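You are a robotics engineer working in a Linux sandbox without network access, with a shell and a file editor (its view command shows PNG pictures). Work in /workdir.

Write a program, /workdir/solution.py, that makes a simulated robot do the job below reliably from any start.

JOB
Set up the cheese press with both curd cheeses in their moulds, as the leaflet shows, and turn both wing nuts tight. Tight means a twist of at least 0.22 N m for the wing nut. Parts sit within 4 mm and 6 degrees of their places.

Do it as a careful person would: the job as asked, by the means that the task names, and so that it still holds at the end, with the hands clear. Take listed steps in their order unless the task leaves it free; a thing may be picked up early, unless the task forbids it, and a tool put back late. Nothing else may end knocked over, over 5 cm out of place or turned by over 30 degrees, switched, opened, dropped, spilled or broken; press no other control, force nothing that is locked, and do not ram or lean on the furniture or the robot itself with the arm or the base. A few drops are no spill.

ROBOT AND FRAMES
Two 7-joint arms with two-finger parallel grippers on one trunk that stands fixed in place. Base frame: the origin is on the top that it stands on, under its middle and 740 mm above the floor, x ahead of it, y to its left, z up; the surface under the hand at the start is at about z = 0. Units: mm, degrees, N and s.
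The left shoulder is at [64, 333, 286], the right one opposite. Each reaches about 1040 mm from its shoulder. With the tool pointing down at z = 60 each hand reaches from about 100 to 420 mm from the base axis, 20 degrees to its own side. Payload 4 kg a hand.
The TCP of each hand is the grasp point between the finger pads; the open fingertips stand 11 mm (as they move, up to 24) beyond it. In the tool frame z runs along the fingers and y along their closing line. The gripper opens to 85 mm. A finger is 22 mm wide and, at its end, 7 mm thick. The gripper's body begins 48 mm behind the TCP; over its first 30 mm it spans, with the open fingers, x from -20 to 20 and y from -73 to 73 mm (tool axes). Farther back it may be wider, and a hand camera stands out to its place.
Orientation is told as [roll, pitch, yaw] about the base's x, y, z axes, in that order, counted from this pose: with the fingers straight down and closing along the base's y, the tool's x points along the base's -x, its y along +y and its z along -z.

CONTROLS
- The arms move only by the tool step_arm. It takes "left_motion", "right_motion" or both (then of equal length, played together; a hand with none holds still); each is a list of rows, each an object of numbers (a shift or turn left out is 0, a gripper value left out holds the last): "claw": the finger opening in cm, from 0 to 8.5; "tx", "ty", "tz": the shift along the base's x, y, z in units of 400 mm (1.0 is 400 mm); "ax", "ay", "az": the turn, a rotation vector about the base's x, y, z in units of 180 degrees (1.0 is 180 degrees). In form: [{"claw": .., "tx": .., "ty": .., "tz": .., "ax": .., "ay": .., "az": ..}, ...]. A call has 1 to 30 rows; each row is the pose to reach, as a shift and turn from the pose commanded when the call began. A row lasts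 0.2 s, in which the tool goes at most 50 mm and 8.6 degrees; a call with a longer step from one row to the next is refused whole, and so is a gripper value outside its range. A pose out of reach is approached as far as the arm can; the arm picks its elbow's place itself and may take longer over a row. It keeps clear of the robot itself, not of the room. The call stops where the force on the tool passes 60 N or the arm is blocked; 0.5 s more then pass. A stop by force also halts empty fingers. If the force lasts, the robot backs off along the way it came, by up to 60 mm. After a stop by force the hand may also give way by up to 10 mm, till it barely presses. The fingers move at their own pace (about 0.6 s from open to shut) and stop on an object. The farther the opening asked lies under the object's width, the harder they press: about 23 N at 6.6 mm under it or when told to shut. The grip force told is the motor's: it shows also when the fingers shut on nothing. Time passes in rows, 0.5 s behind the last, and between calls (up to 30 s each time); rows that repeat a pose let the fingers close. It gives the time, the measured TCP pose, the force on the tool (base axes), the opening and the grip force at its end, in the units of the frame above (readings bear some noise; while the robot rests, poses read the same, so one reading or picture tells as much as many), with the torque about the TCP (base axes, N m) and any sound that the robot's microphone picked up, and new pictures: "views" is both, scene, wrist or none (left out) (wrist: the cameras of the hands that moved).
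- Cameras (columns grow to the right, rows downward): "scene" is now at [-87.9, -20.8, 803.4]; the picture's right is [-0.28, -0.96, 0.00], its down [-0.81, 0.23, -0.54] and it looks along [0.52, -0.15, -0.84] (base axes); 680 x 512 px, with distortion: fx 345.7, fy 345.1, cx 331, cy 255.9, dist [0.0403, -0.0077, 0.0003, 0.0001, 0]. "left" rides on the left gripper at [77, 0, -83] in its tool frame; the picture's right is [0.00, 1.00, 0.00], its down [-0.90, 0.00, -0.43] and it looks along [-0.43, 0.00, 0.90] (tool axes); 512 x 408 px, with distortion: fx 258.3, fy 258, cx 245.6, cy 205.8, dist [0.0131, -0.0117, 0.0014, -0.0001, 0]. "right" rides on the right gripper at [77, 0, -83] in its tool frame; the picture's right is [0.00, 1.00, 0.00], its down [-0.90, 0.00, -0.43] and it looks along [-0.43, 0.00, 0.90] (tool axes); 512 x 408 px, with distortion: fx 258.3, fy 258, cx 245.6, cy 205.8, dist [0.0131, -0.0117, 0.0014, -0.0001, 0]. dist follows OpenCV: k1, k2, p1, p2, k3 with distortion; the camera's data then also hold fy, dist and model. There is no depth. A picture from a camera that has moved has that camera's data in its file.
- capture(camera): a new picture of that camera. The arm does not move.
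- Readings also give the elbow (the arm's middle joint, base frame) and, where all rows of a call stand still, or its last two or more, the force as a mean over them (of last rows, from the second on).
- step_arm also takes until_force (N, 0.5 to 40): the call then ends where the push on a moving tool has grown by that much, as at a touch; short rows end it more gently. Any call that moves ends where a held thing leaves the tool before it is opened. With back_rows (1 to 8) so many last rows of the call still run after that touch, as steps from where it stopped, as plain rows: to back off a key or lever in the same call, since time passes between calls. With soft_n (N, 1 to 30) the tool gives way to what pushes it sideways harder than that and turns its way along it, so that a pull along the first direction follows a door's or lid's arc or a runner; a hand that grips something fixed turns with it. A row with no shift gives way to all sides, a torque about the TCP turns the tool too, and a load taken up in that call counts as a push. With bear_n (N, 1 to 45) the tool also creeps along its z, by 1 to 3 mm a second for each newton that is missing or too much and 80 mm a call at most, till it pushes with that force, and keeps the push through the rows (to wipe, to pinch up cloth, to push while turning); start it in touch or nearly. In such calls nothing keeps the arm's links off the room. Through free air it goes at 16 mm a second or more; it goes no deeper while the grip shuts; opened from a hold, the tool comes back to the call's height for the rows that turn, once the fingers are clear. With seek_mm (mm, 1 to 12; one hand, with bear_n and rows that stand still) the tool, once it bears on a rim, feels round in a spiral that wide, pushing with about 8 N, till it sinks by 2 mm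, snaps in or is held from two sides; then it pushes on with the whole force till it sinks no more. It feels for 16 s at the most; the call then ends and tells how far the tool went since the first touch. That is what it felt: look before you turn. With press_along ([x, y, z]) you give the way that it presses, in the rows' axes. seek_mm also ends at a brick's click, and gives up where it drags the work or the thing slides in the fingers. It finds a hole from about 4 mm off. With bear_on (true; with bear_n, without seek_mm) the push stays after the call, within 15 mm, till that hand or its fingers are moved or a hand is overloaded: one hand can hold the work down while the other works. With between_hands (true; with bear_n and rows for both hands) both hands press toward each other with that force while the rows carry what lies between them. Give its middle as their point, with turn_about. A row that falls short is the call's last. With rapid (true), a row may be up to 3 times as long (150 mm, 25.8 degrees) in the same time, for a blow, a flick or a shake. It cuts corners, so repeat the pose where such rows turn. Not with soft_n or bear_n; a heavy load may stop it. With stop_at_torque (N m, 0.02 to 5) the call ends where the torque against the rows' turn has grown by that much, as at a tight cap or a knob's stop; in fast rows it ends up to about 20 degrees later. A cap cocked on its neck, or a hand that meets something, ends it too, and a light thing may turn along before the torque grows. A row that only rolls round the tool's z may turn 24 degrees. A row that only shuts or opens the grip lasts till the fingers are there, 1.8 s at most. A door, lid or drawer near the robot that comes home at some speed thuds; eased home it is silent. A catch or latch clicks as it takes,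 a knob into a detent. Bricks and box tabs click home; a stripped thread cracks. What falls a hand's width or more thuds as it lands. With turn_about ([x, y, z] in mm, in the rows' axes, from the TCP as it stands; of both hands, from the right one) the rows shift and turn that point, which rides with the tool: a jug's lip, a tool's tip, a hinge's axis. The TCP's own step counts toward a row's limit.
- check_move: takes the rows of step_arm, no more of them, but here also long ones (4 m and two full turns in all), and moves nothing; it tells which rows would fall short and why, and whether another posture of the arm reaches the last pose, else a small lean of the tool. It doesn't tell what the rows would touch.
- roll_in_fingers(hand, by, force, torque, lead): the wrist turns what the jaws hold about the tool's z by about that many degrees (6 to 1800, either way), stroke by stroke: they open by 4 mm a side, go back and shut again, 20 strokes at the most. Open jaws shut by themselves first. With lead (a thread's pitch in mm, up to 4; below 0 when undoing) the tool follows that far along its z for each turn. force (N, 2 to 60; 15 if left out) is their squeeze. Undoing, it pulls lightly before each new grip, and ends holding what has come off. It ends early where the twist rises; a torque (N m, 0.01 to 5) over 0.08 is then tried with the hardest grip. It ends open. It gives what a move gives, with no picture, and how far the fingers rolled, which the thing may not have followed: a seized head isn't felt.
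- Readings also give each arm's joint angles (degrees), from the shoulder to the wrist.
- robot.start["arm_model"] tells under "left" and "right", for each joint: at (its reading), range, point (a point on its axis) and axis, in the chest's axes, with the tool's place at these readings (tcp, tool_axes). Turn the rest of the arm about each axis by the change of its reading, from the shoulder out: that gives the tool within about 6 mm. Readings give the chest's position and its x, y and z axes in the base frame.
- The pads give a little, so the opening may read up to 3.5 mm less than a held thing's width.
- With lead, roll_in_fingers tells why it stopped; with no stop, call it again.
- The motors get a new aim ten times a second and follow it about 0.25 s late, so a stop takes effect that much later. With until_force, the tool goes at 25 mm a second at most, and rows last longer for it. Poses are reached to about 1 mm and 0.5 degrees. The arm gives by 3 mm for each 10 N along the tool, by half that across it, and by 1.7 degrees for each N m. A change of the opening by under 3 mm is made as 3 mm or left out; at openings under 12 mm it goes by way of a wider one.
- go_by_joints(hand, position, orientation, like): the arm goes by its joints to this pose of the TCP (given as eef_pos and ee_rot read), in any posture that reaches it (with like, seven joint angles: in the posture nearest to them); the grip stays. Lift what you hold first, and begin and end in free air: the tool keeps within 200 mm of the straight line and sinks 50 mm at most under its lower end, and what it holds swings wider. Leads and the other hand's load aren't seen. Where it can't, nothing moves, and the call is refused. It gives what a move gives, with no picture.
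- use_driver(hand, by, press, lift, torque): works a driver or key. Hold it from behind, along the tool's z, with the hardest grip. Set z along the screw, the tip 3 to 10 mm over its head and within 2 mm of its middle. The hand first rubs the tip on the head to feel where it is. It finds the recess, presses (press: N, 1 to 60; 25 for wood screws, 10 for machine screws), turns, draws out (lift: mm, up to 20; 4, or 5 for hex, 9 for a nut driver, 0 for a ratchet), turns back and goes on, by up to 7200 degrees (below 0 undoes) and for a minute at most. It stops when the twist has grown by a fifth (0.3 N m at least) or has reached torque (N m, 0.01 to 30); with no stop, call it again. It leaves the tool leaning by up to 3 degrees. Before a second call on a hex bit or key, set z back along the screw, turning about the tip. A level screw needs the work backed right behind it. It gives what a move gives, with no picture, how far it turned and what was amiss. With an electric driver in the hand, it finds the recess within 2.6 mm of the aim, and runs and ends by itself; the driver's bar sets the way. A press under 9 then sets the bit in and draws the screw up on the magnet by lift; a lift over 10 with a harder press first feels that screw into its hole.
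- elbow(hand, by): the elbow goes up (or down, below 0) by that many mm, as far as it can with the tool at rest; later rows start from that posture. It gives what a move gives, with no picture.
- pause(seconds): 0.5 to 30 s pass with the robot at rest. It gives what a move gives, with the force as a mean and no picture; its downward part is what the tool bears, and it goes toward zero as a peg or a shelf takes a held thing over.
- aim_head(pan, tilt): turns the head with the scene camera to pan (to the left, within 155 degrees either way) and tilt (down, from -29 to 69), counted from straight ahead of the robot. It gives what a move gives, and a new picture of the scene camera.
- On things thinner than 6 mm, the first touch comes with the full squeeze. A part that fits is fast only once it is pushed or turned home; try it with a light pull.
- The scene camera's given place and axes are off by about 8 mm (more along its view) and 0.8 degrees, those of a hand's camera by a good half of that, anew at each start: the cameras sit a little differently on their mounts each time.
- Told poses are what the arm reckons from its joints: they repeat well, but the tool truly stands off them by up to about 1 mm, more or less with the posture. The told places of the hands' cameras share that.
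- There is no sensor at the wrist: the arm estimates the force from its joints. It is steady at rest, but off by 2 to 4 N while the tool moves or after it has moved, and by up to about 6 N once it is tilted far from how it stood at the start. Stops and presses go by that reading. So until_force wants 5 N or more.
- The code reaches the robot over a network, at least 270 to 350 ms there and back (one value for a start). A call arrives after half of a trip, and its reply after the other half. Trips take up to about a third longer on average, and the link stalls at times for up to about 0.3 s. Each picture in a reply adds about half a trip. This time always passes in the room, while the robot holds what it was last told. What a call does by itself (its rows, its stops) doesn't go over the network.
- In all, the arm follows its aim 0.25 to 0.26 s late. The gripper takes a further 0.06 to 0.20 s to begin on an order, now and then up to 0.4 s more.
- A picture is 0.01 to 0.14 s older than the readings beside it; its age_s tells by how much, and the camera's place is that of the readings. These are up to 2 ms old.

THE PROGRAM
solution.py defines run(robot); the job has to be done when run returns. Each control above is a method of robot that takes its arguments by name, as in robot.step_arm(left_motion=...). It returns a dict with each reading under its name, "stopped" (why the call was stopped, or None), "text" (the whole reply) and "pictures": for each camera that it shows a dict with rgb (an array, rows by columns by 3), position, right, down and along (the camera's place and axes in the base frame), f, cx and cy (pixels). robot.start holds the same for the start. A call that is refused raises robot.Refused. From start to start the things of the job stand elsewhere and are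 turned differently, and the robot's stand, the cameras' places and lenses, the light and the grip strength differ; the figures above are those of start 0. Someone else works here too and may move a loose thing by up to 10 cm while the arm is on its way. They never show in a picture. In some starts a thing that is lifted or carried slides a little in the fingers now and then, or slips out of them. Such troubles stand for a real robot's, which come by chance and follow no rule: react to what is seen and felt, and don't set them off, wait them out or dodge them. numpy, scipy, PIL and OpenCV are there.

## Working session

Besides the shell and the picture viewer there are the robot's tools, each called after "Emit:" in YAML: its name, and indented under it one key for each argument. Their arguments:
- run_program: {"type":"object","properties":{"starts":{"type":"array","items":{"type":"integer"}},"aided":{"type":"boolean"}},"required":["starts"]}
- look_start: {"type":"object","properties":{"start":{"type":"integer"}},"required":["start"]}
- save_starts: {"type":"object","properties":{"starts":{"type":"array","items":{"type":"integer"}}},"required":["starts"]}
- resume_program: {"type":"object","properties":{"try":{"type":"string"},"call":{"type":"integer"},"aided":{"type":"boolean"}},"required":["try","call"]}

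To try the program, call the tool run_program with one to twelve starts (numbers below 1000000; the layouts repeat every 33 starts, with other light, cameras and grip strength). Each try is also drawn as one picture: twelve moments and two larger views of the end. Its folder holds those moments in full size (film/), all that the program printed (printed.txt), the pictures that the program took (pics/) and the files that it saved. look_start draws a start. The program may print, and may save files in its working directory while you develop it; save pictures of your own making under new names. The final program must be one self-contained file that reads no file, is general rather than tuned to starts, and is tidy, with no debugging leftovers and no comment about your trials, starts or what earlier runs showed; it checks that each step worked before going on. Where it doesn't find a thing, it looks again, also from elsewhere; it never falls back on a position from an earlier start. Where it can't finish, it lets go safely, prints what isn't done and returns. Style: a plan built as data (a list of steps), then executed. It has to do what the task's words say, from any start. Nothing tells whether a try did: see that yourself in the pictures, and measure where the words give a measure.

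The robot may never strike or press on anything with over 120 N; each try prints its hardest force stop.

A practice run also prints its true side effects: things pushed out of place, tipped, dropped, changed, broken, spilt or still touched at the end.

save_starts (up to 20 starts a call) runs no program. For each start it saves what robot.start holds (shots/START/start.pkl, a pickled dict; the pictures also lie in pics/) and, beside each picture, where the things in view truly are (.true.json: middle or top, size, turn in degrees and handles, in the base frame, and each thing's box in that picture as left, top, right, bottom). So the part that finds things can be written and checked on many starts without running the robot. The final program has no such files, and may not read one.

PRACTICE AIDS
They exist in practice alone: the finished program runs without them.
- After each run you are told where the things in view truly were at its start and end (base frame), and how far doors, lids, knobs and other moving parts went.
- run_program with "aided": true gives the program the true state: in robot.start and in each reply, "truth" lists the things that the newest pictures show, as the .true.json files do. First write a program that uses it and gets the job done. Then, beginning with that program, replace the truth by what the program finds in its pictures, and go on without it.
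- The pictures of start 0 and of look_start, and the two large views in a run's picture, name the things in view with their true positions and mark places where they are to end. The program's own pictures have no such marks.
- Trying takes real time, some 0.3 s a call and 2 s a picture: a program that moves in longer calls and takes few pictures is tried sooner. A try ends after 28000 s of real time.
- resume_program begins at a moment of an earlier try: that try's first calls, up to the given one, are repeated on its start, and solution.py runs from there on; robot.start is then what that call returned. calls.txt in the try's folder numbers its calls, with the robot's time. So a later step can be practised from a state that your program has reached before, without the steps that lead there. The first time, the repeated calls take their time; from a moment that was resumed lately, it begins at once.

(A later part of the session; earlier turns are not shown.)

```bash
cd /workdir; cat src/c_x_fallen.py src/d_arm.py
```

```text
# ------------------------------------------------------------------ finding a part that has fallen

class FallenFit:
    """The search for a part that may lie in any attitude, in one or more pictures, near a guessed place."""

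    def __init__(self, views, guess, others, reach):
        self.views, self.guess, self.reach = views, guess, reach
        self.kind, self.middle = guess.kind, shift(z=height_of(guess.kind) / 2)
        self.size = length(part_skin(self.kind) - self.middle[:3, 3]).max()
        gaps = [clearance(centre_of(guess)[None, None], 0, thing.solids, 300)[0] - self.size - reach for thing in others]
        self.others, self.may_lean = [thing for thing, gap in zip(others, gaps) if gap < 60], min(gaps) < 0
        self.strokes = 0.7 * sum(map(len, EDGES[self.kind]))
        self.likeness = {view: view.likeness(self.kind).astype(np.float32) for view in views}
        self.random = np.random.default_rng(0)

    def evidence(self, outline, poses):
        """How much speaks for each pose: the edges that it accounts for, and the look of what it covers."""
        view, skin = outline.view, part_skin(self.kind)
        inside = (0.8 * skin + 0.2 * self.middle[:3, 3])[::len(skin) // 30 + 1]
        pixels = view.project(inside @ poses[:, :3, :3].transpose(0, 2, 1) + poses[:, None, :3, 3])
        return (0.15 + (outline.match(poses) - 0.15) * (len(outline.points) / self.strokes) ** 0.5
                + 0.3 * view.sample(self.likeness[view], pixels).mean(1))

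    def outlines(self, pose):
        return [Outline(view, Thing(self.kind, pose), self.others) for view in self.views]

    def lowered(self, pose):
        """The pose moved along the line of sight till it rests on the table."""
        way = (pose @ self.middle)[:3, 3] - np.mean([view.eye for view in self.views], 0)
        return shift(*-way / way[2] * carry(pose, part_skin(self.kind))[:, 2].min()) @ pose

    def aligned(self, pose):
        """The pose shifted to where the pictures, each for itself, show the part best."""
        steps = np.linspace(-self.reach, self.reach, 15)
        stiffness, pull, merits = 0.02 * np.eye(3), np.zeros(3), []
        for outline in self.outlines(pose):
            across = along(outline.view.eye, (pose @ self.middle)[:3, 3])[:3, :2]
            poses = np.repeat(pose[None], len(steps) ** 2, 0)
            poses[:, :3, 3] += np.array(list(product(steps, steps))) @ across.T
            merit = self.evidence(outline, poses)
            stiffness += across @ across.T
            pull += (poses[merit.argmax()] - pose)[:3, 3]
            merits.append(merit.max())
        return np.mean(merits), shift(*np.linalg.solve(stiffness, pull)) @ pose

    def shaken(self, pose, free, scales):
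        """The best of many small changes of a pose, for all pictures together, round by round."""
        pose = pose if free else self.lowered(pose)
        for scale in scales:
            outlines, centre = self.outlines(pose), (pose @ self.middle)[:3, 3]
            changes = self.random.normal(0, scale, (160, 7)) * (self.random.random((160, 7)) < 0.6)
            changes *= (3, 3, 5 * free, *np.multiply(min(10, 300 / self.size), (free, free, 1)), 25 * (self.kind in BARS))
            changes[0] = 0
            poses = np.tile(np.eye(4), (len(changes), 1, 1))
            poses[:, :3, :3] = Rotation.from_rotvec(changes[:, 3:6], degrees=True).as_matrix()
            poses[:, :3, 3] = centre + changes[:, :3] + changes[:, 6:] * pose[:3, 0]
            poses = poses @ shift(*-centre) @ pose
            merits = np.mean([self.evidence(outline, poses) for outline in outlines], 0)
            pose = poses[merits.argmax()]
        if not free:
            return merits.max(), pose
        gap = clearance(carry(pose, part_skin(self.kind, 3))[None], 0, solids_of(self.others))[0]
        gap = max(abs(gap), -carry(pose, part_skin(self.kind))[:, 2].min())
        return merits.max() - 0.02 - np.clip(0.015 * (gap - 2.5), 0, 0.15 if len(self.views) > 1 else 0.04), pose

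    def attitudes(self, free):
        """Poses to begin with: leaning anyhow, or lying as on a level top."""
        tumble, place = TUMBLES[self.kind], shift(*centre_of(self.guess)) @ turn(z=yaw_of(self.guess.pose))
        for tilt, slope, twist in product(*((tumble.tilts, tumble.slopes) if free else (tumble.lying, [0])), tumble.turns):
            if self.kind not in ROUND or twist == 0 or tilt % 180:
                pose = place @ turn(z=twist) @ turn(y=slope) @ turn(x=tilt) @ inverse(self.middle)
                yield pose if free else self.lowered(pose)

    def best(self):
        """How well the pictures show the part at its likeliest pose, and the part there."""
        options = []
        for free in (False, True)[:1 + self.may_lean]:
            ranked = sorted(map(self.aligned, self.attitudes(free)), key=first, reverse=True)
            for count, scales in ((12, (1, 1, 0.6)), (4, (1, 0.6, 0.6, 0.4, 0.3, 0.2, 0.15))):
                ranked = sorted((self.shaken(pose, free, scales) for _, pose in ranked[:count]), key=first, reverse=True)
            options.append(ranked[0])
        merit, pose = max(options, key=first)
        return merit, Thing(self.kind, pose)


def hints_of_fallen(view, kind, known, area, near):
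    """Where in a picture a fallen part of this kind may lie, the likeliest first."""
    clear = view.clear_of(solids_of(thing for thing in known if thing.kind in (kind, *TUMBLES[kind].alike)))
    unexplained, hints = view.discount(known), []
    for score, place in spot(view, kind, area, clear & (unexplained | bool(LOOKS[kind].colour)), 0.5, 25):
        ray = np.linspace(view.eye, carry(place, np.array([0, 0, LOOKS[kind].face[2]])), 100)
        met = np.flatnonzero(clearance(ray[:, None], 0, solids_of(known)) < 0)
        point = ray[met[0]] - unit(ray[-1] - ray[0]) * 0.6 * height_of(kind) if len(met) else ray[-1]
        hints.append((score / (1 + length(point[:2] - near[:2]) / 120),
                      Thing(kind, flat(*point[:2], yaw_of(place), point[2] - height_of(kind) / 2))))
    return [hint for _, hint in sorted(hints, key=first, reverse=True)]

# ------------------------------------------------------------------ the robot's body

HANDS = ("left", "right")
DOWN = np.diag([-1.0, 1.0, -1.0, 1.0])
WIDE_OPEN = 85.0
CAMERA = shift(77, 0, -83) @ turn(y=-25.49) @ turn(z=90)
MAST = [disc(50, 0, 80), block((-100, 87), (-27, 27), (78, 104)), disc(25, 100, 122, -75),
        rod((0, 0, 100), (-165, 0, 770), 24), disc(110, 720, 900, -150)]


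def other(hand):
    return HANDS[hand == "left"]


def tip_reach(opening):
    """How far the fingertips stand beyond the grasp point; they swing on 57 mm links."""
    return np.sqrt(57.15 ** 2 - (opening / 2 - 6) ** 2) - 33.0


@lru_cache(maxsize=256)
def hand_solids(opening):
    """Fingers, linkage, body and cameras in the tool frame."""
    tip, gap = tip_reach(opening), opening / 2
    solids = [block((-16, 16), (-28, 28), (-75, -48)), block((-20, 20), (-42, 42), (-102, -70)),
              disc(39, -205, -100), block((-59, -30), (-19, 19), (-123, -83)),
              block((62, 100), (-16, 16), (-118, -84)), block((35, 82), (-48, 48), (-176, -138))]
    for s in SIDES:
        knuckle = (0, s * (gap + 24), tip - 46)
        solids += [block((-11, 11), (s * gap, s * (gap + 7)), (tip - 6, tip)),
                   block((-11, 11), (s * gap, s * (gap + 13)), (tip - 40, tip - 6)),
                   block((-16, 16), (s * (gap + 1), s * (gap + 30)), (tip - 54, tip - 41))]
        for start, end, half in (((0, s * (55 + 0.08 * opening), -66 - 0.3 * opening), knuckle, (15, 8)),
                                 ((0, s * 13, -78), (0, s * (gap + 8), tip - 48), (19.5, 7))):
            solids.append(Solid((*half, length(np.subtract(end, start)) / 2), along(start, end)))
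    return solids


@lru_cache(maxsize=256)
def hand_skin(opening):
    return np.vstack([solid.skin(11 if solid.place[2, 3] > -40 else 19) for solid in hand_solids(opening)])


class Arm:
    """The kinematics of one arm; joint angles and poses come in batches."""

    LINK_RADII = np.array([52.0] * 6 + [47.0] * 6 + [43.0] * 3)

    def __init__(self, model, chest):
        self.limits = np.array(model["range"], float)
        self.rest = np.array(model["at"], float)
        self.points = carry(chest, np.array(model["point"], float))
        self.axes = unit(np.array(model["axis"], float) @ chest[:3, :3].T)
        self.tool = shift(*model["tcp"])
        self.tool[:3, :3] = Rotation.from_matrix(np.transpose(model["tool_axes"])).as_matrix()
        self.tool = chest @ self.tool
        tool, points, axes = (value[0] for value in self.chain(np.zeros((1, 7))))
        self.signs = np.sign([axis[1 if joint % 2 else 2] for joint, axis in enumerate(axes)])
        self.upright = tool[:3, :3]
        self.shoulder = np.r_[points[0, :2], points[1, 2]]
        self.upper, self.fore, self.wrist = np.diff([*points[[1, 3, 5], 2], tool[2, 3]])
        self.column = [disc(52, 0, 200, *self.shoulder[:2]), disc(58, 200, 340, *self.shoulder[:2])]

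    def chain(self, joints):
        """Tool poses, and a point on and the direction of each joint's axis."""
        angles = np.radians(joints - self.rest)
        spin, offset = np.tile(np.eye(3), (len(joints), 1, 1)), np.zeros((len(joints), 3))
        points, axes = [], []
        for angle, point, axis in zip(angles.T, self.points, self.axes):
            points.append(spin @ point + offset)
            axes.append(spin @ axis)
            spin = spin @ Rotation.from_rotvec(angle[:, None] * axis).as_matrix()
            offset = points[-1] - spin @ point
        moves = np.tile(np.eye(4), (len(joints), 1, 1))
        moves[:, :3, :3], moves[:, :3, 3] = spin, offset
        return moves @ self.tool, np.stack(points, 1), np.stack(axes, 1)

    def pose(self, joints):
        return self.chain(np.array([joints], float))[0][0]

    def settle(self, joints, poses, rounds, keep_elbow=False):
        """The nearest joint angles that give the poses, and how far they miss."""
        for _ in range(rounds):
            tools, points, axes = self.chain(joints)
            spins = Rotation.from_matrix(poses[:, :3, :3] @ tools[:, :3, :3].transpose(0, 2, 1))
            miss = np.c_[poses[:, :3, 3] - tools[:, :3, 3], 200 * spins.as_rotvec()]
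            rates = np.concatenate([np.cross(axes, tools[:, None, :3, 3] - points), 200 * axes], 2)
            if keep_elbow:
                rates[:, 2] = 0
            push = np.linalg.solve(rates.transpose(0, 2, 1) @ rates + 25 * np.eye(6), miss[..., None])
            joints = joints + np.clip(np.degrees(rates @ push)[..., 0], -20, 20)
        return joints, length(miss)

    def solve(self, poses, swivel=0.0):
        """Joint angles with the elbow up, and their room to the limits (negative: out of reach)."""
        wrists = poses[:, :3, 3] - self.wrist * poses[:, :3, 2] - self.shoulder
        cosine = (length(wrists) ** 2 - self.upper ** 2 - self.fore ** 2) / (2 * self.upper * self.fore)
        bend = np.arccos(np.clip(cosine, -0.9, 0.995))
        roll = np.full(len(poses), np.radians(swivel))
        ahead, aside = self.fore * np.sin(bend) * np.cos(roll), self.fore * np.sin(bend) * np.sin(roll)
        up = self.upper + self.fore * np.cos(bend)
        lift = np.arccos(np.clip(wrists[:, 2] / np.hypot(ahead, up), -1, 1)) - np.arctan2(ahead, up)
        swing = np.arctan2(wrists[:, 1], wrists[:, 0]) - np.arctan2(aside, ahead * np.cos(lift) + up * np.sin(lift))
        forearm = Rotation.from_euler("ZYZ", np.c_[swing, lift, roll]) * Rotation.from_euler("y", bend[:, None])
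        rest = forearm.inv().as_matrix() @ poses[:, :3, :3] @ self.upright.T
        side = np.where(rest[:, 0, 2] < 0, -1, 1)
        wrist = np.c_[np.arctan2(side * rest[:, 1, 2], side * rest[:, 0, 2]),
                      side * np.arccos(np.clip(rest[:, 2, 2], -1, 1)),
                      np.arctan2(side * rest[:, 2, 1], -side * rest[:, 2, 0])]
        joints = np.degrees(np.c_[swing, lift, roll, bend, wrist]) * self.signs
        joints, miss = self.settle(joints, poses, 6, keep_elbow=True)
        joints = (joints + 180) % 360 - 180
        return joints, np.where(miss < 0.5, self.room(joints), -1.0)

    def room(self, joints):
        """Degrees left to the nearest joint limit; a stretched elbow counts as one."""
        spare = np.minimum(joints - self.limits[:, 0], self.limits[:, 1] - joints)
        spare[..., 3] = np.minimum(spare[..., 3], joints[..., 3] - 18)
        return spare.min(-1)

    def follow(self, joints, poses):
        """The joint angles through which the arm goes along the poses."""
        track = [np.array([joints], float)]
        for pose in poses:
            reached, miss = self.settle(track[-1], pose[None], 3)
            if miss[0] > 1.5:
                return None
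            track.append(reached)
        return np.vstack(track[1:])

    def spheres(self, joints):
        """Tool poses, and the centres of spheres that cover upper arm, forearm and wrist."""
        tools, points, _ = self.chain(joints)
        flange = tools[:, :3, 3] - 215 * tools[:, :3, 2]
        links = ((points[:, 1], points[:, 3], np.linspace(0.3, 1, 6)),
                 (points[:, 3], points[:, 5], np.linspace(0.16, 1, 6)),
                 (points[:, 5], flange, np.linspace(0.33, 1, 3)))
        return tools, np.stack([a + (b - a) * part for a, b, parts in links for part in parts], 1)

    def links(self, joints):
        """The arm at these joint angles as solids, without the hand."""
        tool, points, _ = (value[0] for value in self.chain(np.array([joints], float)))
        ends = [points[1], points[3], points[5], tool[:3, 3] - 215 * tool[:3, 2]]
        return [rod(a - 40 * unit(b - a), b + 40 * unit(b - a), radius)
                for a, b, radius in zip(ends, ends[1:], (54, 48, 43))]
```

```bash
cd /workdir; cat src/e_motion.py src/f_scene.py
```

```text
# ------------------------------------------------------------------ planning and moving

LOOSE_TOP = 45.0
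FOLDS = ((-5, 0, 100, 0, 85), (-25, 0, 95, 0, 110), (5, 0, 60, 0, 112))    # joints 2 to 6 of an arm that is drawn in


@dataclass
class Lane:
    """A way for the tool, with the posture at its first pose."""
    cost: float
    index: int
    joints: np.ndarray
    tools: np.ndarray


class Space:
    """What one arm has to keep clear of."""

    def __init__(self, arm, things, body):
        self.arm, self.things, self.body = arm, things, body

    def hand_gap(self, tools, opening, load=None):
        """Clearance of the hand, and of the points of its load, at each tool pose."""
        skin = hand_skin(round(opening))
        if load is not None:
            skin = np.vstack([skin, load])
        points = skin @ tools[:, :3, :3].transpose(0, 2, 1) + tools[:, None, :3, 3]
        radii = np.where(skin[:, 2] < -15, 4.0, 0.0)
        return np.minimum(clearance(points, radii, self.things),
                          clearance(points, radii + 3, self.body + self.arm.column))

    def arm_gap(self, joints):
        """Clearance of the arm's links, also between the hand and the upper arm."""
        tools, centres = self.arm.spheres(joints)
        radii = Arm.LINK_RADII
        hand = np.stack([tools[:, :3, 3] - back * tools[:, :3, 2] for back in (0, 70, 140)], 1)
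        return np.min([clearance(centres, radii + 6, self.things + self.body),
                       clearance(centres[:, 8:], radii[8:] + 6, self.arm.column),
                       length(hand[:, :, None] - centres[:, None, :6]).min((1, 2)) - 115,
                       (centres[..., 2] - radii).min(1)], 0)

    def gap(self, joints, opening, load=None):
        tools = self.arm.chain(joints)[0]
        lowest = tools[:, 2, 3] - 26
        if load is not None:
            lowest = np.minimum(lowest, (tools[:, 2, :3] @ load.T).min(1) + tools[:, 2, 3])
        return np.min([self.hand_gap(tools, opening, load), self.arm_gap(joints), lowest - LOOSE_TOP], 0)

    def lanes(self, tools, opening, near, least=1.5):
        """The usable ones of several straight ways (ways, poses, 4, 4), the best first."""
        count, stops = tools.shape[:2]
        found = []
        for swivel in (0, 25, -25, 50, -50):
            joints, room = self.arm.solve(tools.reshape(-1, 4, 4), swivel)
            joints, room = joints.reshape(count, stops, 7), room.reshape(count, stops).min(1)
            steady = np.abs(np.diff(joints, axis=1)).max((1, 2), initial=0) < 50
            for index in np.flatnonzero((room > 3) & steady):
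                hand_gap, arm_gap = self.hand_gap(tools[index], opening).min(), self.arm_gap(joints[index]).min()
                if hand_gap > least and arm_gap > 4:
                    cost = (4 * np.exp(-hand_gap / 7) + 3 * np.exp(-arm_gap / 15) + 3 * np.exp(-room[index] / 10)
                            + abs(swivel) / 80 + np.abs(joints[index, 0] - near).max() / 300)
                    found.append(Lane(cost, index, joints[index, 0], tools[index]))
            if found and min(lane.cost for lane in found) < 1.5:
                break
        return sorted(found, key=lambda lane: lane.cost)

    def raised(self, joints, height, nearest, farthest):
        """The posture with the tool at least that high and the wrist within a ring round the shoulder."""
        pose = self.arm.pose(joints)
        pose[2, 3] = max(pose[2, 3], height)
        wrist = pose[:3, 3] - self.arm.wrist * pose[:3, 2] - self.arm.shoulder
        farthest = min(farthest, np.sqrt(max(680 ** 2 - wrist[2] ** 2, nearest ** 2)))
        radius = length(wrist[:2])
        pose[:2, 3] += wrist[:2] * (np.clip(radius, nearest, farthest) / radius - 1)
        reached, miss = self.arm.settle(joints[None], pose[None], 10, keep_elbow=True)
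        return reached[0] if miss[0] < 1 and self.arm.room(reached)[0] > 1 else None

    def vias(self, start, goal):
        """Sets of postures to go by: raised and folded ones first, then more and more scattered ones."""
        marks = (start, (start + goal) / 2, goal)
        vias = [self.raised(joints, height, *ring) for joints, height, ring
                in product(marks, (0, 130, 210, 270, 350), ((250, 700), (300, 360), (450, 700), (560, 700)))]
        vias += [np.r_[joints[0], self.arm.signs[1:6] * fold, joints[6]] for joints, fold in product(marks, FOLDS)]
        yield np.unique(np.round([via for via in vias if via is not None], 1), axis=0)
        for count in (90, 240):
            joints = np.repeat(marks, count // 3, 0)
            changes = np.random.default_rng(count).uniform((-200, -200, 0, 0, 0, -40), (200, 200, 220, 0, 0, 40), (count, 6))
            poses = np.array([nudged(pose, change) for pose, change in zip(self.arm.chain(joints)[0], changes)])
            joints, miss = self.arm.settle(joints, poses, 10, keep_elbow=True)
            yield joints[(miss < 1) & (self.arm.room(joints) > 1)]

    def route(self, start, goal, opening, load=None):
        """The shortest clear chain of postures from start to goal, or None."""
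        nodes, blocked = np.array([start, goal]), []
        ends = self.gap(nodes, opening, load).min()
        margin = min(16.0, 0.7 * ends, ends - 2)

        @lru_cache(maxsize=None)
        def clear(leg):
            return all(self.gap(between(*nodes[list(leg)], spacing), opening, load).min() >= margin for spacing in (9, 1.2))

        for vias in self.vias(start, goal):
            nodes = np.vstack([nodes, vias[self.gap(vias, opening, load) >= margin]])
            steps = np.abs(nodes[:, None] - nodes)
            efforts = steps.max(2) + 0.3 * steps[..., :4].sum(2) + 15
            while True:
                efforts[tuple(np.reshape(blocked, (-1, 2)).T.astype(int))] = np.inf
                onward, chain = dijkstra(efforts, indices=1, return_predecessors=True)[1], [0]
                if onward[0] < 0:
                    break
                while chain[-1] != 1:
                    chain.append(onward[chain[-1]])
                leg = next((leg for leg in zip(chain, chain[1:]) if not clear(leg)), None)
                if leg is None:
                    return nodes[chain[1:]]
                blocked += [leg, leg[::-1]]
        return None


def between(start, goal, spacing):
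    """Postures on the straight way through joint space; the wrist's joints may step wider."""
    span = np.max(np.abs(goal - start) * [1, 1, 1, 1, 0.6, 0.6, 0.25])
    return np.linspace(start, goal, int(span / spacing) + 2)[1:]


def line(start, end, shift_step, turn_step=8.0):
    """Evenly spaced poses from behind start up to end."""
    change = difference(start, end)
    count = int(np.ceil(max(length(change[:3]) / shift_step, length(change[3:]) / turn_step, 1e-6)))
    return [nudged(start, change * (step + 1) / count) for step in range(count)]


class Body:
    """The robot's controls in terms of poses, with its latest readings.

    The told place of a hand's camera lies a little off the commanded pose, by an amount that
    changes with the posture; poses are kept in the camera's reckoning, in which things are measured.
    """

    def __init__(self, robot):
        self.robot, self.readings = robot, dict(robot.start)
        chest = shift(*robot.start["chest position"])
        chest[:3, :3] = np.transpose(robot.start["chest axes"])
        self.arms = {hand: Arm(robot.start["arm_model"][hand], chest) for hand in HANDS}
        self.mounts = {hand: np.eye(4) for hand in HANDS}
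        self.offsets = {hand: np.eye(4) for hand in HANDS}
        self.looked_from = np.eye(4)
        self.commanded = {hand: self.reading(hand) for hand in HANDS}

    def call(self, control, **arguments):
        reply = getattr(self.robot, control)(**arguments)
        self.readings.update(reply)
        return reply

    def reading(self, hand):
        pose = shift(*self.readings[hand + "_eef_pos"])
        pose[:3, :3] = Rotation.from_euler("xyz", self.readings[hand + "_ee_rot"], degrees=True).as_matrix()
        return pose @ DOWN

    def pose(self, hand):
        return self.offsets[hand] @ self.reading(hand)

    def aim(self, hand):
        return self.offsets[hand] @ self.commanded[hand]

    def joints(self, hand):
        return np.array(self.readings[hand + "_joint angles"], float)

    def opening(self, hand):
        return float(np.clip(self.readings[hand + "_width"], 0, WIDE_OPEN))

    def squeeze(self, hand):
        return self.readings[hand + "_grasp_force"]

    def force(self, hand):
        return np.array(self.readings[hand + "_ft_force"], float)

    def twist(self, hand):
        """The torque against a clockwise turn of a hand that points down."""
        return self.readings[hand + "_moment"][2]

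    def solids(self, hand, joints=None):
        arm, joints = self.arms[hand], self.joints(hand) if joints is None else joints
        pose = arm.pose(joints)
        return arm.column + arm.links(joints) + [solid.moved(pose) for solid in hand_solids(round(self.opening(hand)))]

    def overview(self):
        view = View(self.call("capture", camera="scene")["pictures"]["scene"])
        view.screens = self.solids("left") + self.solids("right") + MAST[:3]
        return view

    def look(self, hand):
        view = View(self.call("capture", camera=hand)["pictures"][hand], self.mounts[hand])
        view.tool = view.told @ inverse(CAMERA)
        share = 0.6 if length(difference(self.looked_from, view.tool)) < 70 else 1.0
        self.offsets[hand][:3, 3] += share * (view.tool - self.aim(hand))[:3, 3]
        self.looked_from = view.tool
        fingers = [solid for solid in hand_solids(round(self.opening(hand))) if solid.place[0, 3] < 30]
        view.screens = [solid.moved(view.tool) for solid in fingers] + self.solids(other(hand)) + MAST
        return view

    def play(self, hand, poses, openings=None, **options):
        """One call through the poses; a guarded one returns why it was stopped, if it was."""
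        start, scale = self.aim(hand), np.repeat([400, 180], 3)
        rows = [dict(zip(("tx", "ty", "tz", "ax", "ay", "az"), (difference(start, pose) / scale).tolist()))
                for pose in poses]
        for row, opening in zip(rows, openings or ()):
            row["claw"] = float(opening) / 10
        stopped = self.call("step_arm", **{hand + "_motion": rows}, **options)["stopped"]
        reached = poses[-1]
        if "bear_n" in options:
            reached = self.pose(hand)
        elif stopped:
            passed = [start] + [pose for a, b in zip([start, *poses], poses) for pose in line(a, b, 0.2, 0.3)]
            reached = min(passed, key=lambda pose: length(difference(pose, self.pose(hand))))
        self.commanded[hand] = inverse(self.offsets[hand]) @ reached
        if stopped and not options:
            raise Trouble(f"the {hand} arm was stopped: {stopped}")
        return stopped

    def glide(self, hand, *targets, step=30.0, opening=None, **options):
        """Take the tool along straight lines through the targets, by `step` a row on each."""
        poses = [self.aim(hand)]
        for target, stride in zip(targets, np.broadcast_to(step, len(targets))):
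            poses += line(poses[-1], target, stride)
        for row in range(1, len(poses), 30):
            stopped = self.play(hand, poses[row:row + 30], None if opening is None else [opening], **options)
            if stopped:
                return stopped
        return None

    def set_fingers(self, hand, opening):
        self.play(hand, [self.aim(hand)] * 3, [opening])

    def swing(self, hand, joints, splits=2):
        """Go straight through joint space; a way that the robot refuses is tried in halves."""
        pose = self.arms[hand].pose(joints)
        angles = Rotation.from_matrix((pose @ DOWN)[:3, :3]).as_euler("xyz", degrees=True)
        try:
            stopped = self.call("go_by_joints", hand=hand, position=pose[:3, 3].tolist(),
                                orientation=angles.tolist(), like=joints.tolist())["stopped"]
        except self.robot.Refused as refusal:
            if not splits:
                raise Trouble(f"the {hand} arm found no way: {refusal}") from None
            self.swing(hand, (self.joints(hand) + joints) / 2, splits - 1)
            self.swing(hand, joints, splits - 1)
            return
        self.commanded[hand] = self.reading(hand) if stopped else pose
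        if stopped:
            raise Trouble(f"the {hand} arm was stopped: {stopped}")


# ------------------------------------------------------------------ what is known of the table

@dataclass(frozen=True)
class Seat:
    """Where a kind of part belongs in the press."""
    host: str           # the part that guides it there
    span: float         # its distance from the middle of the press
    height: float       # of its foot over the table
    entry: float        # the height at which its foot meets the guide
    look: tuple         # from where it is lined up: behind the seat, aside of it and over the entry


SEATS = {
    "tray": Seat("base", 0, 24, 34, (0, 0, 55)),
    "mould": Seat("tray", RING_SPAN, 28, 42, (0, 0, 45)),
    "cheese": Seat("mould", RING_SPAN, 32, 76, (0, 0, 45)),
    "follower": Seat("mould", RING_SPAN, 66, 76, (0, 0, 45)),
    "wooden bar": Seat("base", 0, 93.5, POST_TOP, (0, 55, 12)),
    "spring": Seat("base", POST_SPAN, 109.5, POST_TOP, (12, 22, 12)),
    "red bar": Seat("base", 0, 133.5, POST_TOP, (0, 50, 12)),
    "wing nut": Seat("base", POST_SPAN, 153.5, POST_TOP, (12, 20, 12)),
}
NUT_HOME, THREAD_PITCH = 146.0, 1.25


class Scene:
    """The things on the table: those that lie loose and those of the press, by kind and side."""

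    def __init__(self):
        self.loose, self.press, self.walls = [], {}, []
        self.area = Area(np.eye(4), (50, 1000), (-700, 700))
        self.ground = Area(np.eye(4), (50, 600), (-350, 350)).grid(40)
        self.lost, self.refuted = {}, []

    @property
    def base(self):
        return self.press["base", 0]

    def things(self, *without):
        return [thing for thing in (*self.press.values(), *self.loose) if thing not in without]

    def loose_ones(self, kind):
        """The loose things of a kind; doubtful ones only if there is no other."""
        things = [thing for thing in self.loose if thing.kind == kind]
        return [thing for thing in things if thing.sure] or things

    def host(self, kind, side):
        return self.press.get((SEATS[kind].host, side)) or self.press[SEATS[kind].host, 0]

    def seat(self, kind, side):
        seat, host = SEATS[kind], self.host(kind, side)
        pose = host.pose if host.kind == "mould" else host.pose @ shift(side * seat.span)
        return flat(*pose[:2, 3], yaw_of(pose), seat.height)

    def set_leaflet(self, leaflet):
        """The leaflet stands before the wall, and everything else lies in front of it or beside it."""
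        self.walls = [block((-1000, 1000), (120, 300), (0, 900), leaflet.pose)]
        self.area = Area(leaflet.pose, (-650, 650), (-640, 120))
        ground = self.area.grid(40)
        self.ground = ground[footprint("leaflet").moved(leaflet.pose).distance(ground) > 10]

    def move_press(self, move):
        for part in self.press.values():
            part.pose = move @ part.pose

    def lose(self, thing):
        self.loose.remove(thing)
        if thing.sure:
            self.lost[thing.kind] = thing.pose[:3, 3]
        else:
            self.refuted.append(thing)

    def overlook(self, view):
        """Find the leaflet and the base in a picture of the whole table; tells whether both are known."""
        view.balance(self.ground)
        if not self.loose:
            self.loose = [sheet for sheet in find(view, ["leaflet"], [], self.area) if is_printed(view, sheet)][:1]
        if self.loose:
            self.loose[0].sure = True
            self.set_leaflet(self.loose[0])
            self.press = {("base", 0): Thing("base", base.pose) for base in find(view, ["base"], self.loose, self.area)[:1]}
        return bool(self.press)

    def sight(self, view, thing, reach):
        """Measure a loose thing afresh; tells whether it is about where it was thought to be."""
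        others = trusted(self.things(thing))
        guesses = [thing.pose, *attitudes(thing, view.eye)]
        match, pose = fit(view, thing.kind, guesses, others, reach, 12 if thing.kind == "wing nut" else 3)
        trace("  sight", thing.kind, match, difference(thing.pose, pose)[:3], lean_of(pose))
        if match < 0.85 * LOOKS[thing.kind].match:
            return False
        seen = judged(view, thing.kind, pose, match)
        thing.pose, thing.range, thing.sure = pose, seen.range, thing.sure or seen.sure
        return True

    def survey(self, view, held=None):
        """Check the loose things that a picture shows well, and seek in it those that are missing."""
        view.balance(self.ground, solids_of(self.things()))
        for thing in list(self.loose):
            distance = length(thing.pose[:3, 3] - view.eye)
            if (thing.kind != "leaflet" and distance < max(0.9 * thing.range, 300)
                    and Outline(view, thing, self.things(thing)).share > 0.6 and not self.sight(view, thing, 9)):
                self.lose(thing)
        found = [thing for thing in find(view, self.missing(held), self.things(), self.area)
                 if thing.sure or not any(thing.kind == old.kind and thing.overlaps(old) for old in self.refuted)]
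        self.loose = [old for old in self.loose if not any(thing.overlaps(old) for thing in found)] + found
        self.loose = [thing for thing in self.loose if thing.sure or thing.kind in self.missing(held)]

    def missing(self, held=None):
        kinds = [thing.kind for thing in self.things() + [held] if thing and thing.sure]
        return [kind for kind, looks in LOOKS.items() if kinds.count(kind) < looks.count]

    def sight_press(self, view, host=None):
        """Measure the press, then the part that is to guide the next one; tells whether it is there."""
        base, others = self.base, self.things(self.base)
        outline, moves = Outline(view, base, others), []
        poses = spread_out(base.pose, 7, 1, (-1, 0, 1))
        for start in (base.pose, poses[outline.match(poses).argmax()]):
            pose = refine(view, [Thing("base", start)], others, (2, 2, 0.5, 0.02, 0.02, 1)) @ start
            moves.append((outline.match(pose) - 0.06 * len(moves), pose @ inverse(base.pose)))
        match, move = max(moves, key=first)
        trace("  press", match, outline.share, difference(base.pose, move @ base.pose))
        if match < 0.5:
            return False
        self.move_press(move)
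        if host not in (None, base):
            host.pose = refine(view, [host], self.things(host), (1, 1, 0.1, 0.01, 0.01, 0.5)) @ host.pose
        return True

    def seek_press(self, view):
        """Find the press where it may have been moved to."""
        def agreement(move):
            parts = [Thing(part.kind, move @ part.pose) for part in self.press.values()]
            outlines = [Outline(view, part, [near for near in parts if near is not part]) for part in parts]
            counts = [len(outline.points) for outline in outlines]
            return np.dot([outline.match(outline.thing.pose) for outline in outlines], counts) / (sum(counts) + 80)

        moves = [fit(view, "base", [guess], trusted(self.loose), 27)[1] @ inverse(self.base.pose)
                 for guess in spread_out(self.base.pose, 100, 50)]
        match, move = max(((agreement(move), move) for move in moves), key=first)
        trace("  seek press", match, difference(self.base.pose, move @ self.base.pose))
        if match > 0.3:
            self.move_press(move)


def sight_held(view, part, grasp):
    """Measure how a part sits in the fingers, down which it may have slid; tells how well the picture shows it there."""
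    taken = view.tool @ inverse(grasp.taken)
    part.pose = shift(z=-grasp.slide) @ taken
    pinch = view.tool @ shift(z=tip_reach(grasp.grip.width) - 6)
    outline, slides, options = Outline(view, part), grasp.slide + np.arange(0, 10.1, 0.5), []
    spread = (0.6, 0.6, 0.8, 0.3, 0.3, 0.01) if part.kind in ROUND else (1, 1, 1, 1, 1, 1)
    for slide in (grasp.slide, slides[outline.match(np.array([shift(z=-slide) @ taken for slide in slides])).argmax()]):
        pose = shift(z=-slide) @ taken
        pose = refine(view, [Thing(part.kind, pose)], [], spread, pinch, (5, 3, 2, 1.5)) @ pose
        options.append((outline.match(pose) - 0.07 * len(options), slide, pose))
    match, grasp.slide, part.pose = max(options, key=first)
    trace("  held", part.kind, [option[0] for option in options], grasp.slide, difference(inverse(grasp.taken), inverse(view.tool) @ part.pose))
    grasp.pose = inverse(part.pose) @ view.tool
    return match
```

```bash
cd /workdir; sed -n 1,330p src/g_job.py
```

```text
# ------------------------------------------------------------------ ways to take and set parts

PITCHES = (0, 15, 30, 45)
NUT_GRIP, NUT_OPENING = GRIPS["wing nut"][0], 60.0
STROKE = (-15.0, 180.0)
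TIGHT = 0.6     # N m as read: well over what is asked, since the reading is coarse


@dataclass
class Grasp:
    grip: Grip
    pose: np.ndarray    # of the tool, in the part's frame
    toll: float
    taken: np.ndarray = None    # that pose as it was when the fingers shut
    slide: float = 0.0          # how far the part has slid down since


def grasps(kind):
    """The ways to hold a part, the best liked first; a pitched hand leans away from its camera."""
    options = []
    for grip, pitch in product(GRIPS[kind], PITCHES):
        lean = np.radians(pitch)
        tips = shift(5 - 11 * np.cos(lean) if pitch else 0, 0, grip.tips + 11 * np.sin(lean))
        pose = flat(*grip.spot) @ tips @ turn(y=pitch) @ DOWN @ shift(z=-tip_reach(grip.width))
        options.append(Grasp(grip, pose, grip.toll + pitch / 15))
    return sorted(options, key=lambda grasp: grasp.toll)


def turns_of(kind):
    return [turn(z=angle) for angle in (ANY_TURN if kind in ROUND else HALF_TURNS)]


def facing(kind, pose, wanted):
    """Of the turns in which a part at this pose looks the same, the one nearest to the wanted pose."""
    angle = yaw_of(inverse(pose) @ wanted)
    return pose @ turn(z=angle if kind in ROUND else 180 * round(angle / 180))


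def way_down(tool):
    """The pose from which to look at a part, one just over it, and the grasp."""
    over = shift(z=25) @ tool
    return over @ shift(z=55 / tool[2, 2]), over, tool


@dataclass
class Transfer:
    """A way to take a part: to its seat, or first to a stop on the table."""
    cost: float
    part: Thing
    hand: str
    grasp: Grasp
    lane: Lane
    stop: np.ndarray = None


class Planner:
    """Chooses hands, grasps and ways."""

    def __init__(self, body, scene):
        self.body, self.scene = body, scene

    @cached_property
    def rests(self):
        """For each arm a folded posture, turned outward as far as the wall allows."""
        rests = {}
        for hand, side in zip(HANDS, (1, -1)):
            arm = self.body.arms[hand]
            joints = arm.signs * [(side * swing, *FOLDS[0], 0) for swing in (85, 100, 70, 120, 140, 160, 50)]
            rests[hand] = joints[np.argmax(Space(arm, self.scene.walls, MAST).gap(joints, WIDE_OPEN))]
        return rests

    def space(self, hand, *without, rested=True):
        """The room of one arm, with the other arm at rest or as it stands."""
        idle = other(hand)
        return Space(self.body.arms[hand], solids_of(self.scene.things(*without)) + self.scene.walls,
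                     MAST + self.body.solids(idle, self.rests[idle] if rested else None))

    def lanes(self, hand, ways, opening, *without, least=1.5):
        return self.space(hand, *without).lanes(np.array(ways), opening, self.body.joints(hand), least)

    def table_lanes(self, hand, part, pose, grasp):
        """Ways down to a part that lies, or is to lie, at a pose."""
        ways = [way_down(tool) for spin in turns_of(part.kind) for tool in [pose @ spin @ grasp.pose] if tool[2, 2] < -0.45]
        return self.lanes(hand, ways, grasp.grip.width + 18, part) if ways else []

    def seat_lanes(self, hand, kind, side, grasp):
        """Ways down to a seat: a pose over the posts, the one to look from, the entry and the lowest."""
        seat, ways = SEATS[kind], []
        back, aside, over = seat.look
        for angle, way in product(ANY_TURN if side else HALF_TURNS, SIDES if aside else (0,)):
            entry = self.scene.seat(kind, side) @ flat(0, 0, angle, seat.entry - seat.height)
            places = (shift(back, way * aside, POST_TOP + 12 - seat.entry), shift(back, way * aside, over), np.eye(4),
                      shift(z=2 - grasp.grip.tips if kind == "cheese" else seat.height - seat.entry))
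            ways.append([entry @ place @ grasp.pose for place in places])
        return self.lanes(hand, ways, grasp.grip.width + 10) if grasp.grip.firm else []

    def nut_tool(self, side, yaw, tips):
        """The tool upright over a post, with its shut fingertips at a height."""
        place = self.scene.seat("wing nut", side)
        return flat(*place[:2, 3], yaw, tips + tip_reach(NUT_GRIP.width)) @ DOWN

    def nut_lanes(self, hand, side):
        """Ways through a whole stroke at a nut, from a pose over its beginning."""
        ways = [[self.nut_tool(side, yaw, 200) @ turn(z=STROKE[0])]
                + [self.nut_tool(side, yaw, NUT_HOME + 4) @ turn(z=roll) for roll in np.linspace(*STROKE, 6)]
                for yaw in ANY_TURN]
        return self.lanes(hand, ways, NUT_OPENING, self.scene.press["wing nut", side])

    def transfer(self, part, pose, side, working):
        """The best way to take a part from a pose straight to its seat, or None."""
        options = []
        for grasp, hand in product(grasps(part.kind), HANDS):
            if grasp.grip.firm and all(option.cost > 2 + grasp.toll for option in options):
                picks = self.table_lanes(hand, part, pose, grasp)
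                seats = picks and self.seat_lanes(hand, part.kind, side, grasp)
                if seats:
                    cost = picks[0].cost + seats[0].cost + grasp.toll + 0.4 * (hand != working)
                    options.append(Transfer(cost, part, hand, grasp, picks[0]))
        return min(options, key=lambda option: option.cost, default=None)

    def free_places(self, part, near):
        """Poses in the middle of the table with room round a part, the nearest to a point first."""
        middle = Area(self.scene.area.frame, (-450, 451), (-500, -90))
        places = [flat(*point[:2], yaw) for point in middle.grid(50)
                  for yaw in ((0,) if part.kind in ROUND else (0, 45, 90, 135))]
        solids = solids_of(self.scene.things(part)) + MAST + [solid for arm in self.body.arms.values() for solid in arm.column]
        gaps = clearance(np.array([carry(place, part_skin(part.kind)) for place in places]), 0, solids, 60)
        order = np.argsort([length(place[:2, 3] - near[:2]) - 6 * gap for place, gap in zip(places, gaps)])
        return [places[index] for index in order if gaps[index] > 20]

    def relay(self, part, side):
        """A way to take a part to a free place from which it can go to its seat, or None."""
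        picks = [Transfer(lanes[0].cost + grasp.toll, part, hand, grasp, lanes[0])
                 for grasp, hand in product(grasps(part.kind), HANDS)
                 for lanes in [self.table_lanes(hand, part, part.pose, grasp)] if lanes]
        picks, options = sorted(picks, key=lambda pick: pick.cost)[:4], []
        for place in self.free_places(part, self.scene.base.pose[:3, 3])[:60] if picks else ():
            for pick in picks:
                drops = self.table_lanes(pick.hand, part, place, pick.grasp)
                if drops:
                    onward = self.transfer(part, place, side, pick.hand)
                    if onward:
                        options.append(replace(pick, cost=pick.cost + drops[0].cost + onward.cost, stop=place))
                    break
            if len(options) == 4:
                break
        return min(options, key=lambda option: option.cost, default=None)

    def vantage(self, hand, points, weights, height):
        """How much of the weighted points the best place for a hand's camera shows, and its lane."""
        tools = np.array([flat(*point[:2], yaw, height) @ DOWN for point in self.scene.area.grid(110)
                          for yaw in range(0, 360, 45)])
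        tools = tools[self.body.arms[hand].solve(tools)[1] > 3]
        cameras = np.linalg.inv(tools @ CAMERA)
        x, y, depth = np.moveaxis(points @ cameras[:, :3, :3].transpose(0, 2, 1) + cameras[:, None, :3, 3], -1, 0)
        near = np.exp(-(np.hypot(np.hypot(x, y), depth) / (1.35 * height + 130)) ** 6)
        gains = ((np.abs(x) < 0.8 * depth) & (y > -0.65 * depth) & (y < 0.12 * depth)) * near @ weights
        best = np.argsort(-gains)[:40]
        options = [(gains[best[lane.index]] / (1 + lane.cost / 3), lane)
                   for lane in self.lanes(hand, tools[best, None], WIDE_OPEN, least=20)]
        return max(options, key=first, default=(0, None))


# ------------------------------------------------------------------ the job

class Job:
    """The steps of the work; each raises Trouble where its check fails, and can then be tried again."""

    def __init__(self, robot):
        self.body, self.scene = Body(robot), Scene()
        self.planner = Planner(self.body, self.scene)
        self.hand, self.held, self.grasp = HANDS[0], None, None
        self.unseen, self.misses = None, 0

    # -------------------------------------------------------------- going about

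    def load(self):
        """Points on what the working hand holds, in its tool frame."""
        return carry(inverse(self.grasp.pose), part_skin(self.held.kind)) if self.held else None

    def travel(self, hand, joints):
        body = self.body
        route = self.planner.space(hand, rested=False).route(body.joints(hand), joints, body.opening(hand), self.load())
        if route is None:
            raise Trouble(f"the {hand} arm has no clear way")
        for posture in route:
            body.swing(hand, posture)

    def rest(self, hand):
        posture = np.r_[self.planner.rests[hand][:6], self.body.joints(hand)[6]]
        if np.abs(self.body.joints(hand) - posture).max() > 10:
            self.travel(hand, posture)

    def use(self, hand):
        """Make this the working hand."""
        self.rest(other(hand))
        self.hand = hand

    def rise(self, height):
        """Take the working hand up to a height, or as near to it as the arm has reach and room."""
        body, hand = self.body, self.hand
        poses = line(body.aim(hand), shift(z=max(0, height - body.aim(hand)[2, 3])) @ body.aim(hand), 10)
        space = Space(body.arms[hand], self.scene.walls, MAST + body.solids(other(hand)))
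        while poses:
            track = body.arms[hand].follow(body.joints(hand), poses)
            if track is not None:
                gaps = np.minimum(space.hand_gap(np.array(poses), body.opening(hand), self.load()), space.arm_gap(track))
                if gaps.min() >= min(gaps[0], 4):
                    body.glide(hand, poses[-1], step=15)
                    return
            poses.pop()

    # -------------------------------------------------------------- looking

    def look(self):
        """A picture by the working hand; what it holds is measured in it."""
        view = self.body.look(self.hand)
        if self.held:
            if not self.grips() or sight_held(view, self.held, self.grasp) < 0.2:
                raise Trouble(f"the {self.held.kind} is not in the fingers as it should be")
            view.screens += self.held.solids
        return view

    def grips(self):
        """Whether the fingers are stopped by the part."""
        width = self.grasp.grip.width
        return max(1.0, width - 4.5) < self.body.opening(self.hand) < width + 3 and self.body.squeeze(self.hand) > 1.2

    def survey(self, view):
        self.scene.survey(view, self.held)
        ground = self.scene.ground
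        shown = view.shows(ground + (0, 0, 5), solids_of(self.scene.things()))
        doubt = np.where(shown, np.clip((length(ground - view.eye) / 600) ** 6, 0.03, 0.8), 0.6)
        self.unseen = self.unseen * np.where(view.frames(view.project(ground), 30), doubt, 1)

    def find_press(self):
        """Find the leaflet and the base with the head's camera, from elsewhere if need be."""
        body = self.body
        pan, tilt = body.readings["head pan, tilt"]
        if not self.scene.overlook(body.overview()):
            for hand in HANDS:
                pose, shoulder = body.aim(hand), body.arms[hand].shoulder
                inward = (shoulder - pose[:3, 3]) * (1 - 330 / length((shoulder - pose[:3, 3])[:2]))
                body.glide(hand, shift(z=380 - pose[2, 3]) @ pose, shift(*inward[:2], 380 - pose[2, 3]) @ pose)
            for aside in (0, 35, -35):
                body.call("aim_head", pan=pan + aside, tilt=tilt)
                if self.scene.overlook(body.overview()):
                    break
            else:
                raise Trouble("the leaflet and the base of the press are not to be seen")
        self.unseen = np.ones(len(self.scene.ground))

    def calibrate(self, hand):
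        """Find how a hand's camera truly sits, from views of the base all round."""
        body, scene, views, seen = self.body, self.scene, [], []
        self.use(hand)
        sense = -1 if body.joints(hand)[6] > 0 else 1
        for roll, distance, aside in ((-135, 290, 30), (-45, 350, -30), (45, 290, 30), (135, 350, -30)):
            middle = shift(*scene.base.pose[:2, 3], 60)
            axis = unit(np.cross((0, 0, 1), body.arms[hand].shoulder - middle[:3, 3]))
            for lean in PITCHES:
                ways = [[middle @ turn(*lean * axis) @ turn(z=yaw) @ shift(-20, aside, distance - 125) @ DOWN]
                        for yaw in range(0, 360, 10)]
                lanes = [lane for lane in self.planner.lanes(hand, ways, WIDE_OPEN, least=20)
                         if abs(lane.joints[6] - sense * roll) < 20]
                if lanes:
                    self.travel(hand, lanes[0].joints)
                    views.append(body.look(hand))
                    seen.append(self.base_in(views[-1], 22 if seen else 40))
                    break
        if len(views) < 3:
            raise Trouble(f"the {hand} hand cannot look at the base from all round")
        alone, poses = zip(*seen)
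        mount, base, together = find_mount(views, poses)
        trace("calibrated", hand, difference(np.eye(4), mount), together, list(alone))
        if np.min(np.divide(together, alone)) < 0.88:
            raise Trouble(f"the pictures of the {hand} hand do not agree")
        body.mounts[hand], scene.base.pose = mount, base
        for view in views:
            self.survey(view)

    def base_in(self, view, reach):
        """How well and at what pose a camera that may sit a little off shows the bare base."""
        scene, options = self.scene, []
        for depth in (0, -9, 9, -18, 18):
            _, pose = fit(view, "base", [shift(*depth * view.pose[:3, 2]) @ scene.base.pose], scene.loose, reach)
            pose = refine(view, [Thing("base", pose)], scene.loose, (5, 5, 10, 1, 1, 1), reaches=(8, 6, 4, 3, 2)) @ pose
            options.append((Outline(view, Thing("base", pose), scene.loose).match(pose), pose))
        match, pose = max(options, key=first)
        if match < 0.5:
            self.seek_press()
            raise Trouble("the base is not where it was")
        scene.base.pose = flat(*pose[:2, 3], yaw_of(pose))
        return match, pose

    def look_at(self, points, weights, height):
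        """Look at as much as can be of the weighted points; gives the picture and how much that is."""
        options = [(gain * (1 if hand == self.hand else 0.4), hand, lane) for hand in HANDS
                   for gain, lane in [self.planner.vantage(hand, points, weights, height)] if lane]
        gain, hand, lane = max(options, key=first)
        trace("look at", hand, gain, weights.sum(), self.scene.missing(self.held))
        self.use(hand)
        self.travel(hand, lane.joints)
        return self.look(), gain

    def measure_leaflet(self):
        """The arms have to pass close by the leaflet, so it is measured better than the head's camera can."""
        leaflet = self.scene.loose_ones("leaflet")[0]
        rim = carry(leaflet.pose, EDGES["leaflet"][0][:, 0])
        for height in (300, 380):
            view, _ = self.look_at(rim, np.exp(-rim[:, 2] / 100), height)
            found = self.scene.sight(view, leaflet, 45)
            self.scene.set_leaflet(leaflet)
            self.survey(view)
            if found:
                return

    def explore(self, enough, looks):
        """Look at what has been seen least, till there is enough."""
        for _ in range(looks):
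            if enough():
                return
            if self.unseen.sum() < 8:
                self.unseen, self.misses = np.ones_like(self.unseen), self.misses + 1
            view, gain = self.look_at(self.scene.ground, self.unseen, 220 if self.misses % 2 else 290)
            self.survey(view)
            if gain < 2:
                self.unseen[:] = 0
```

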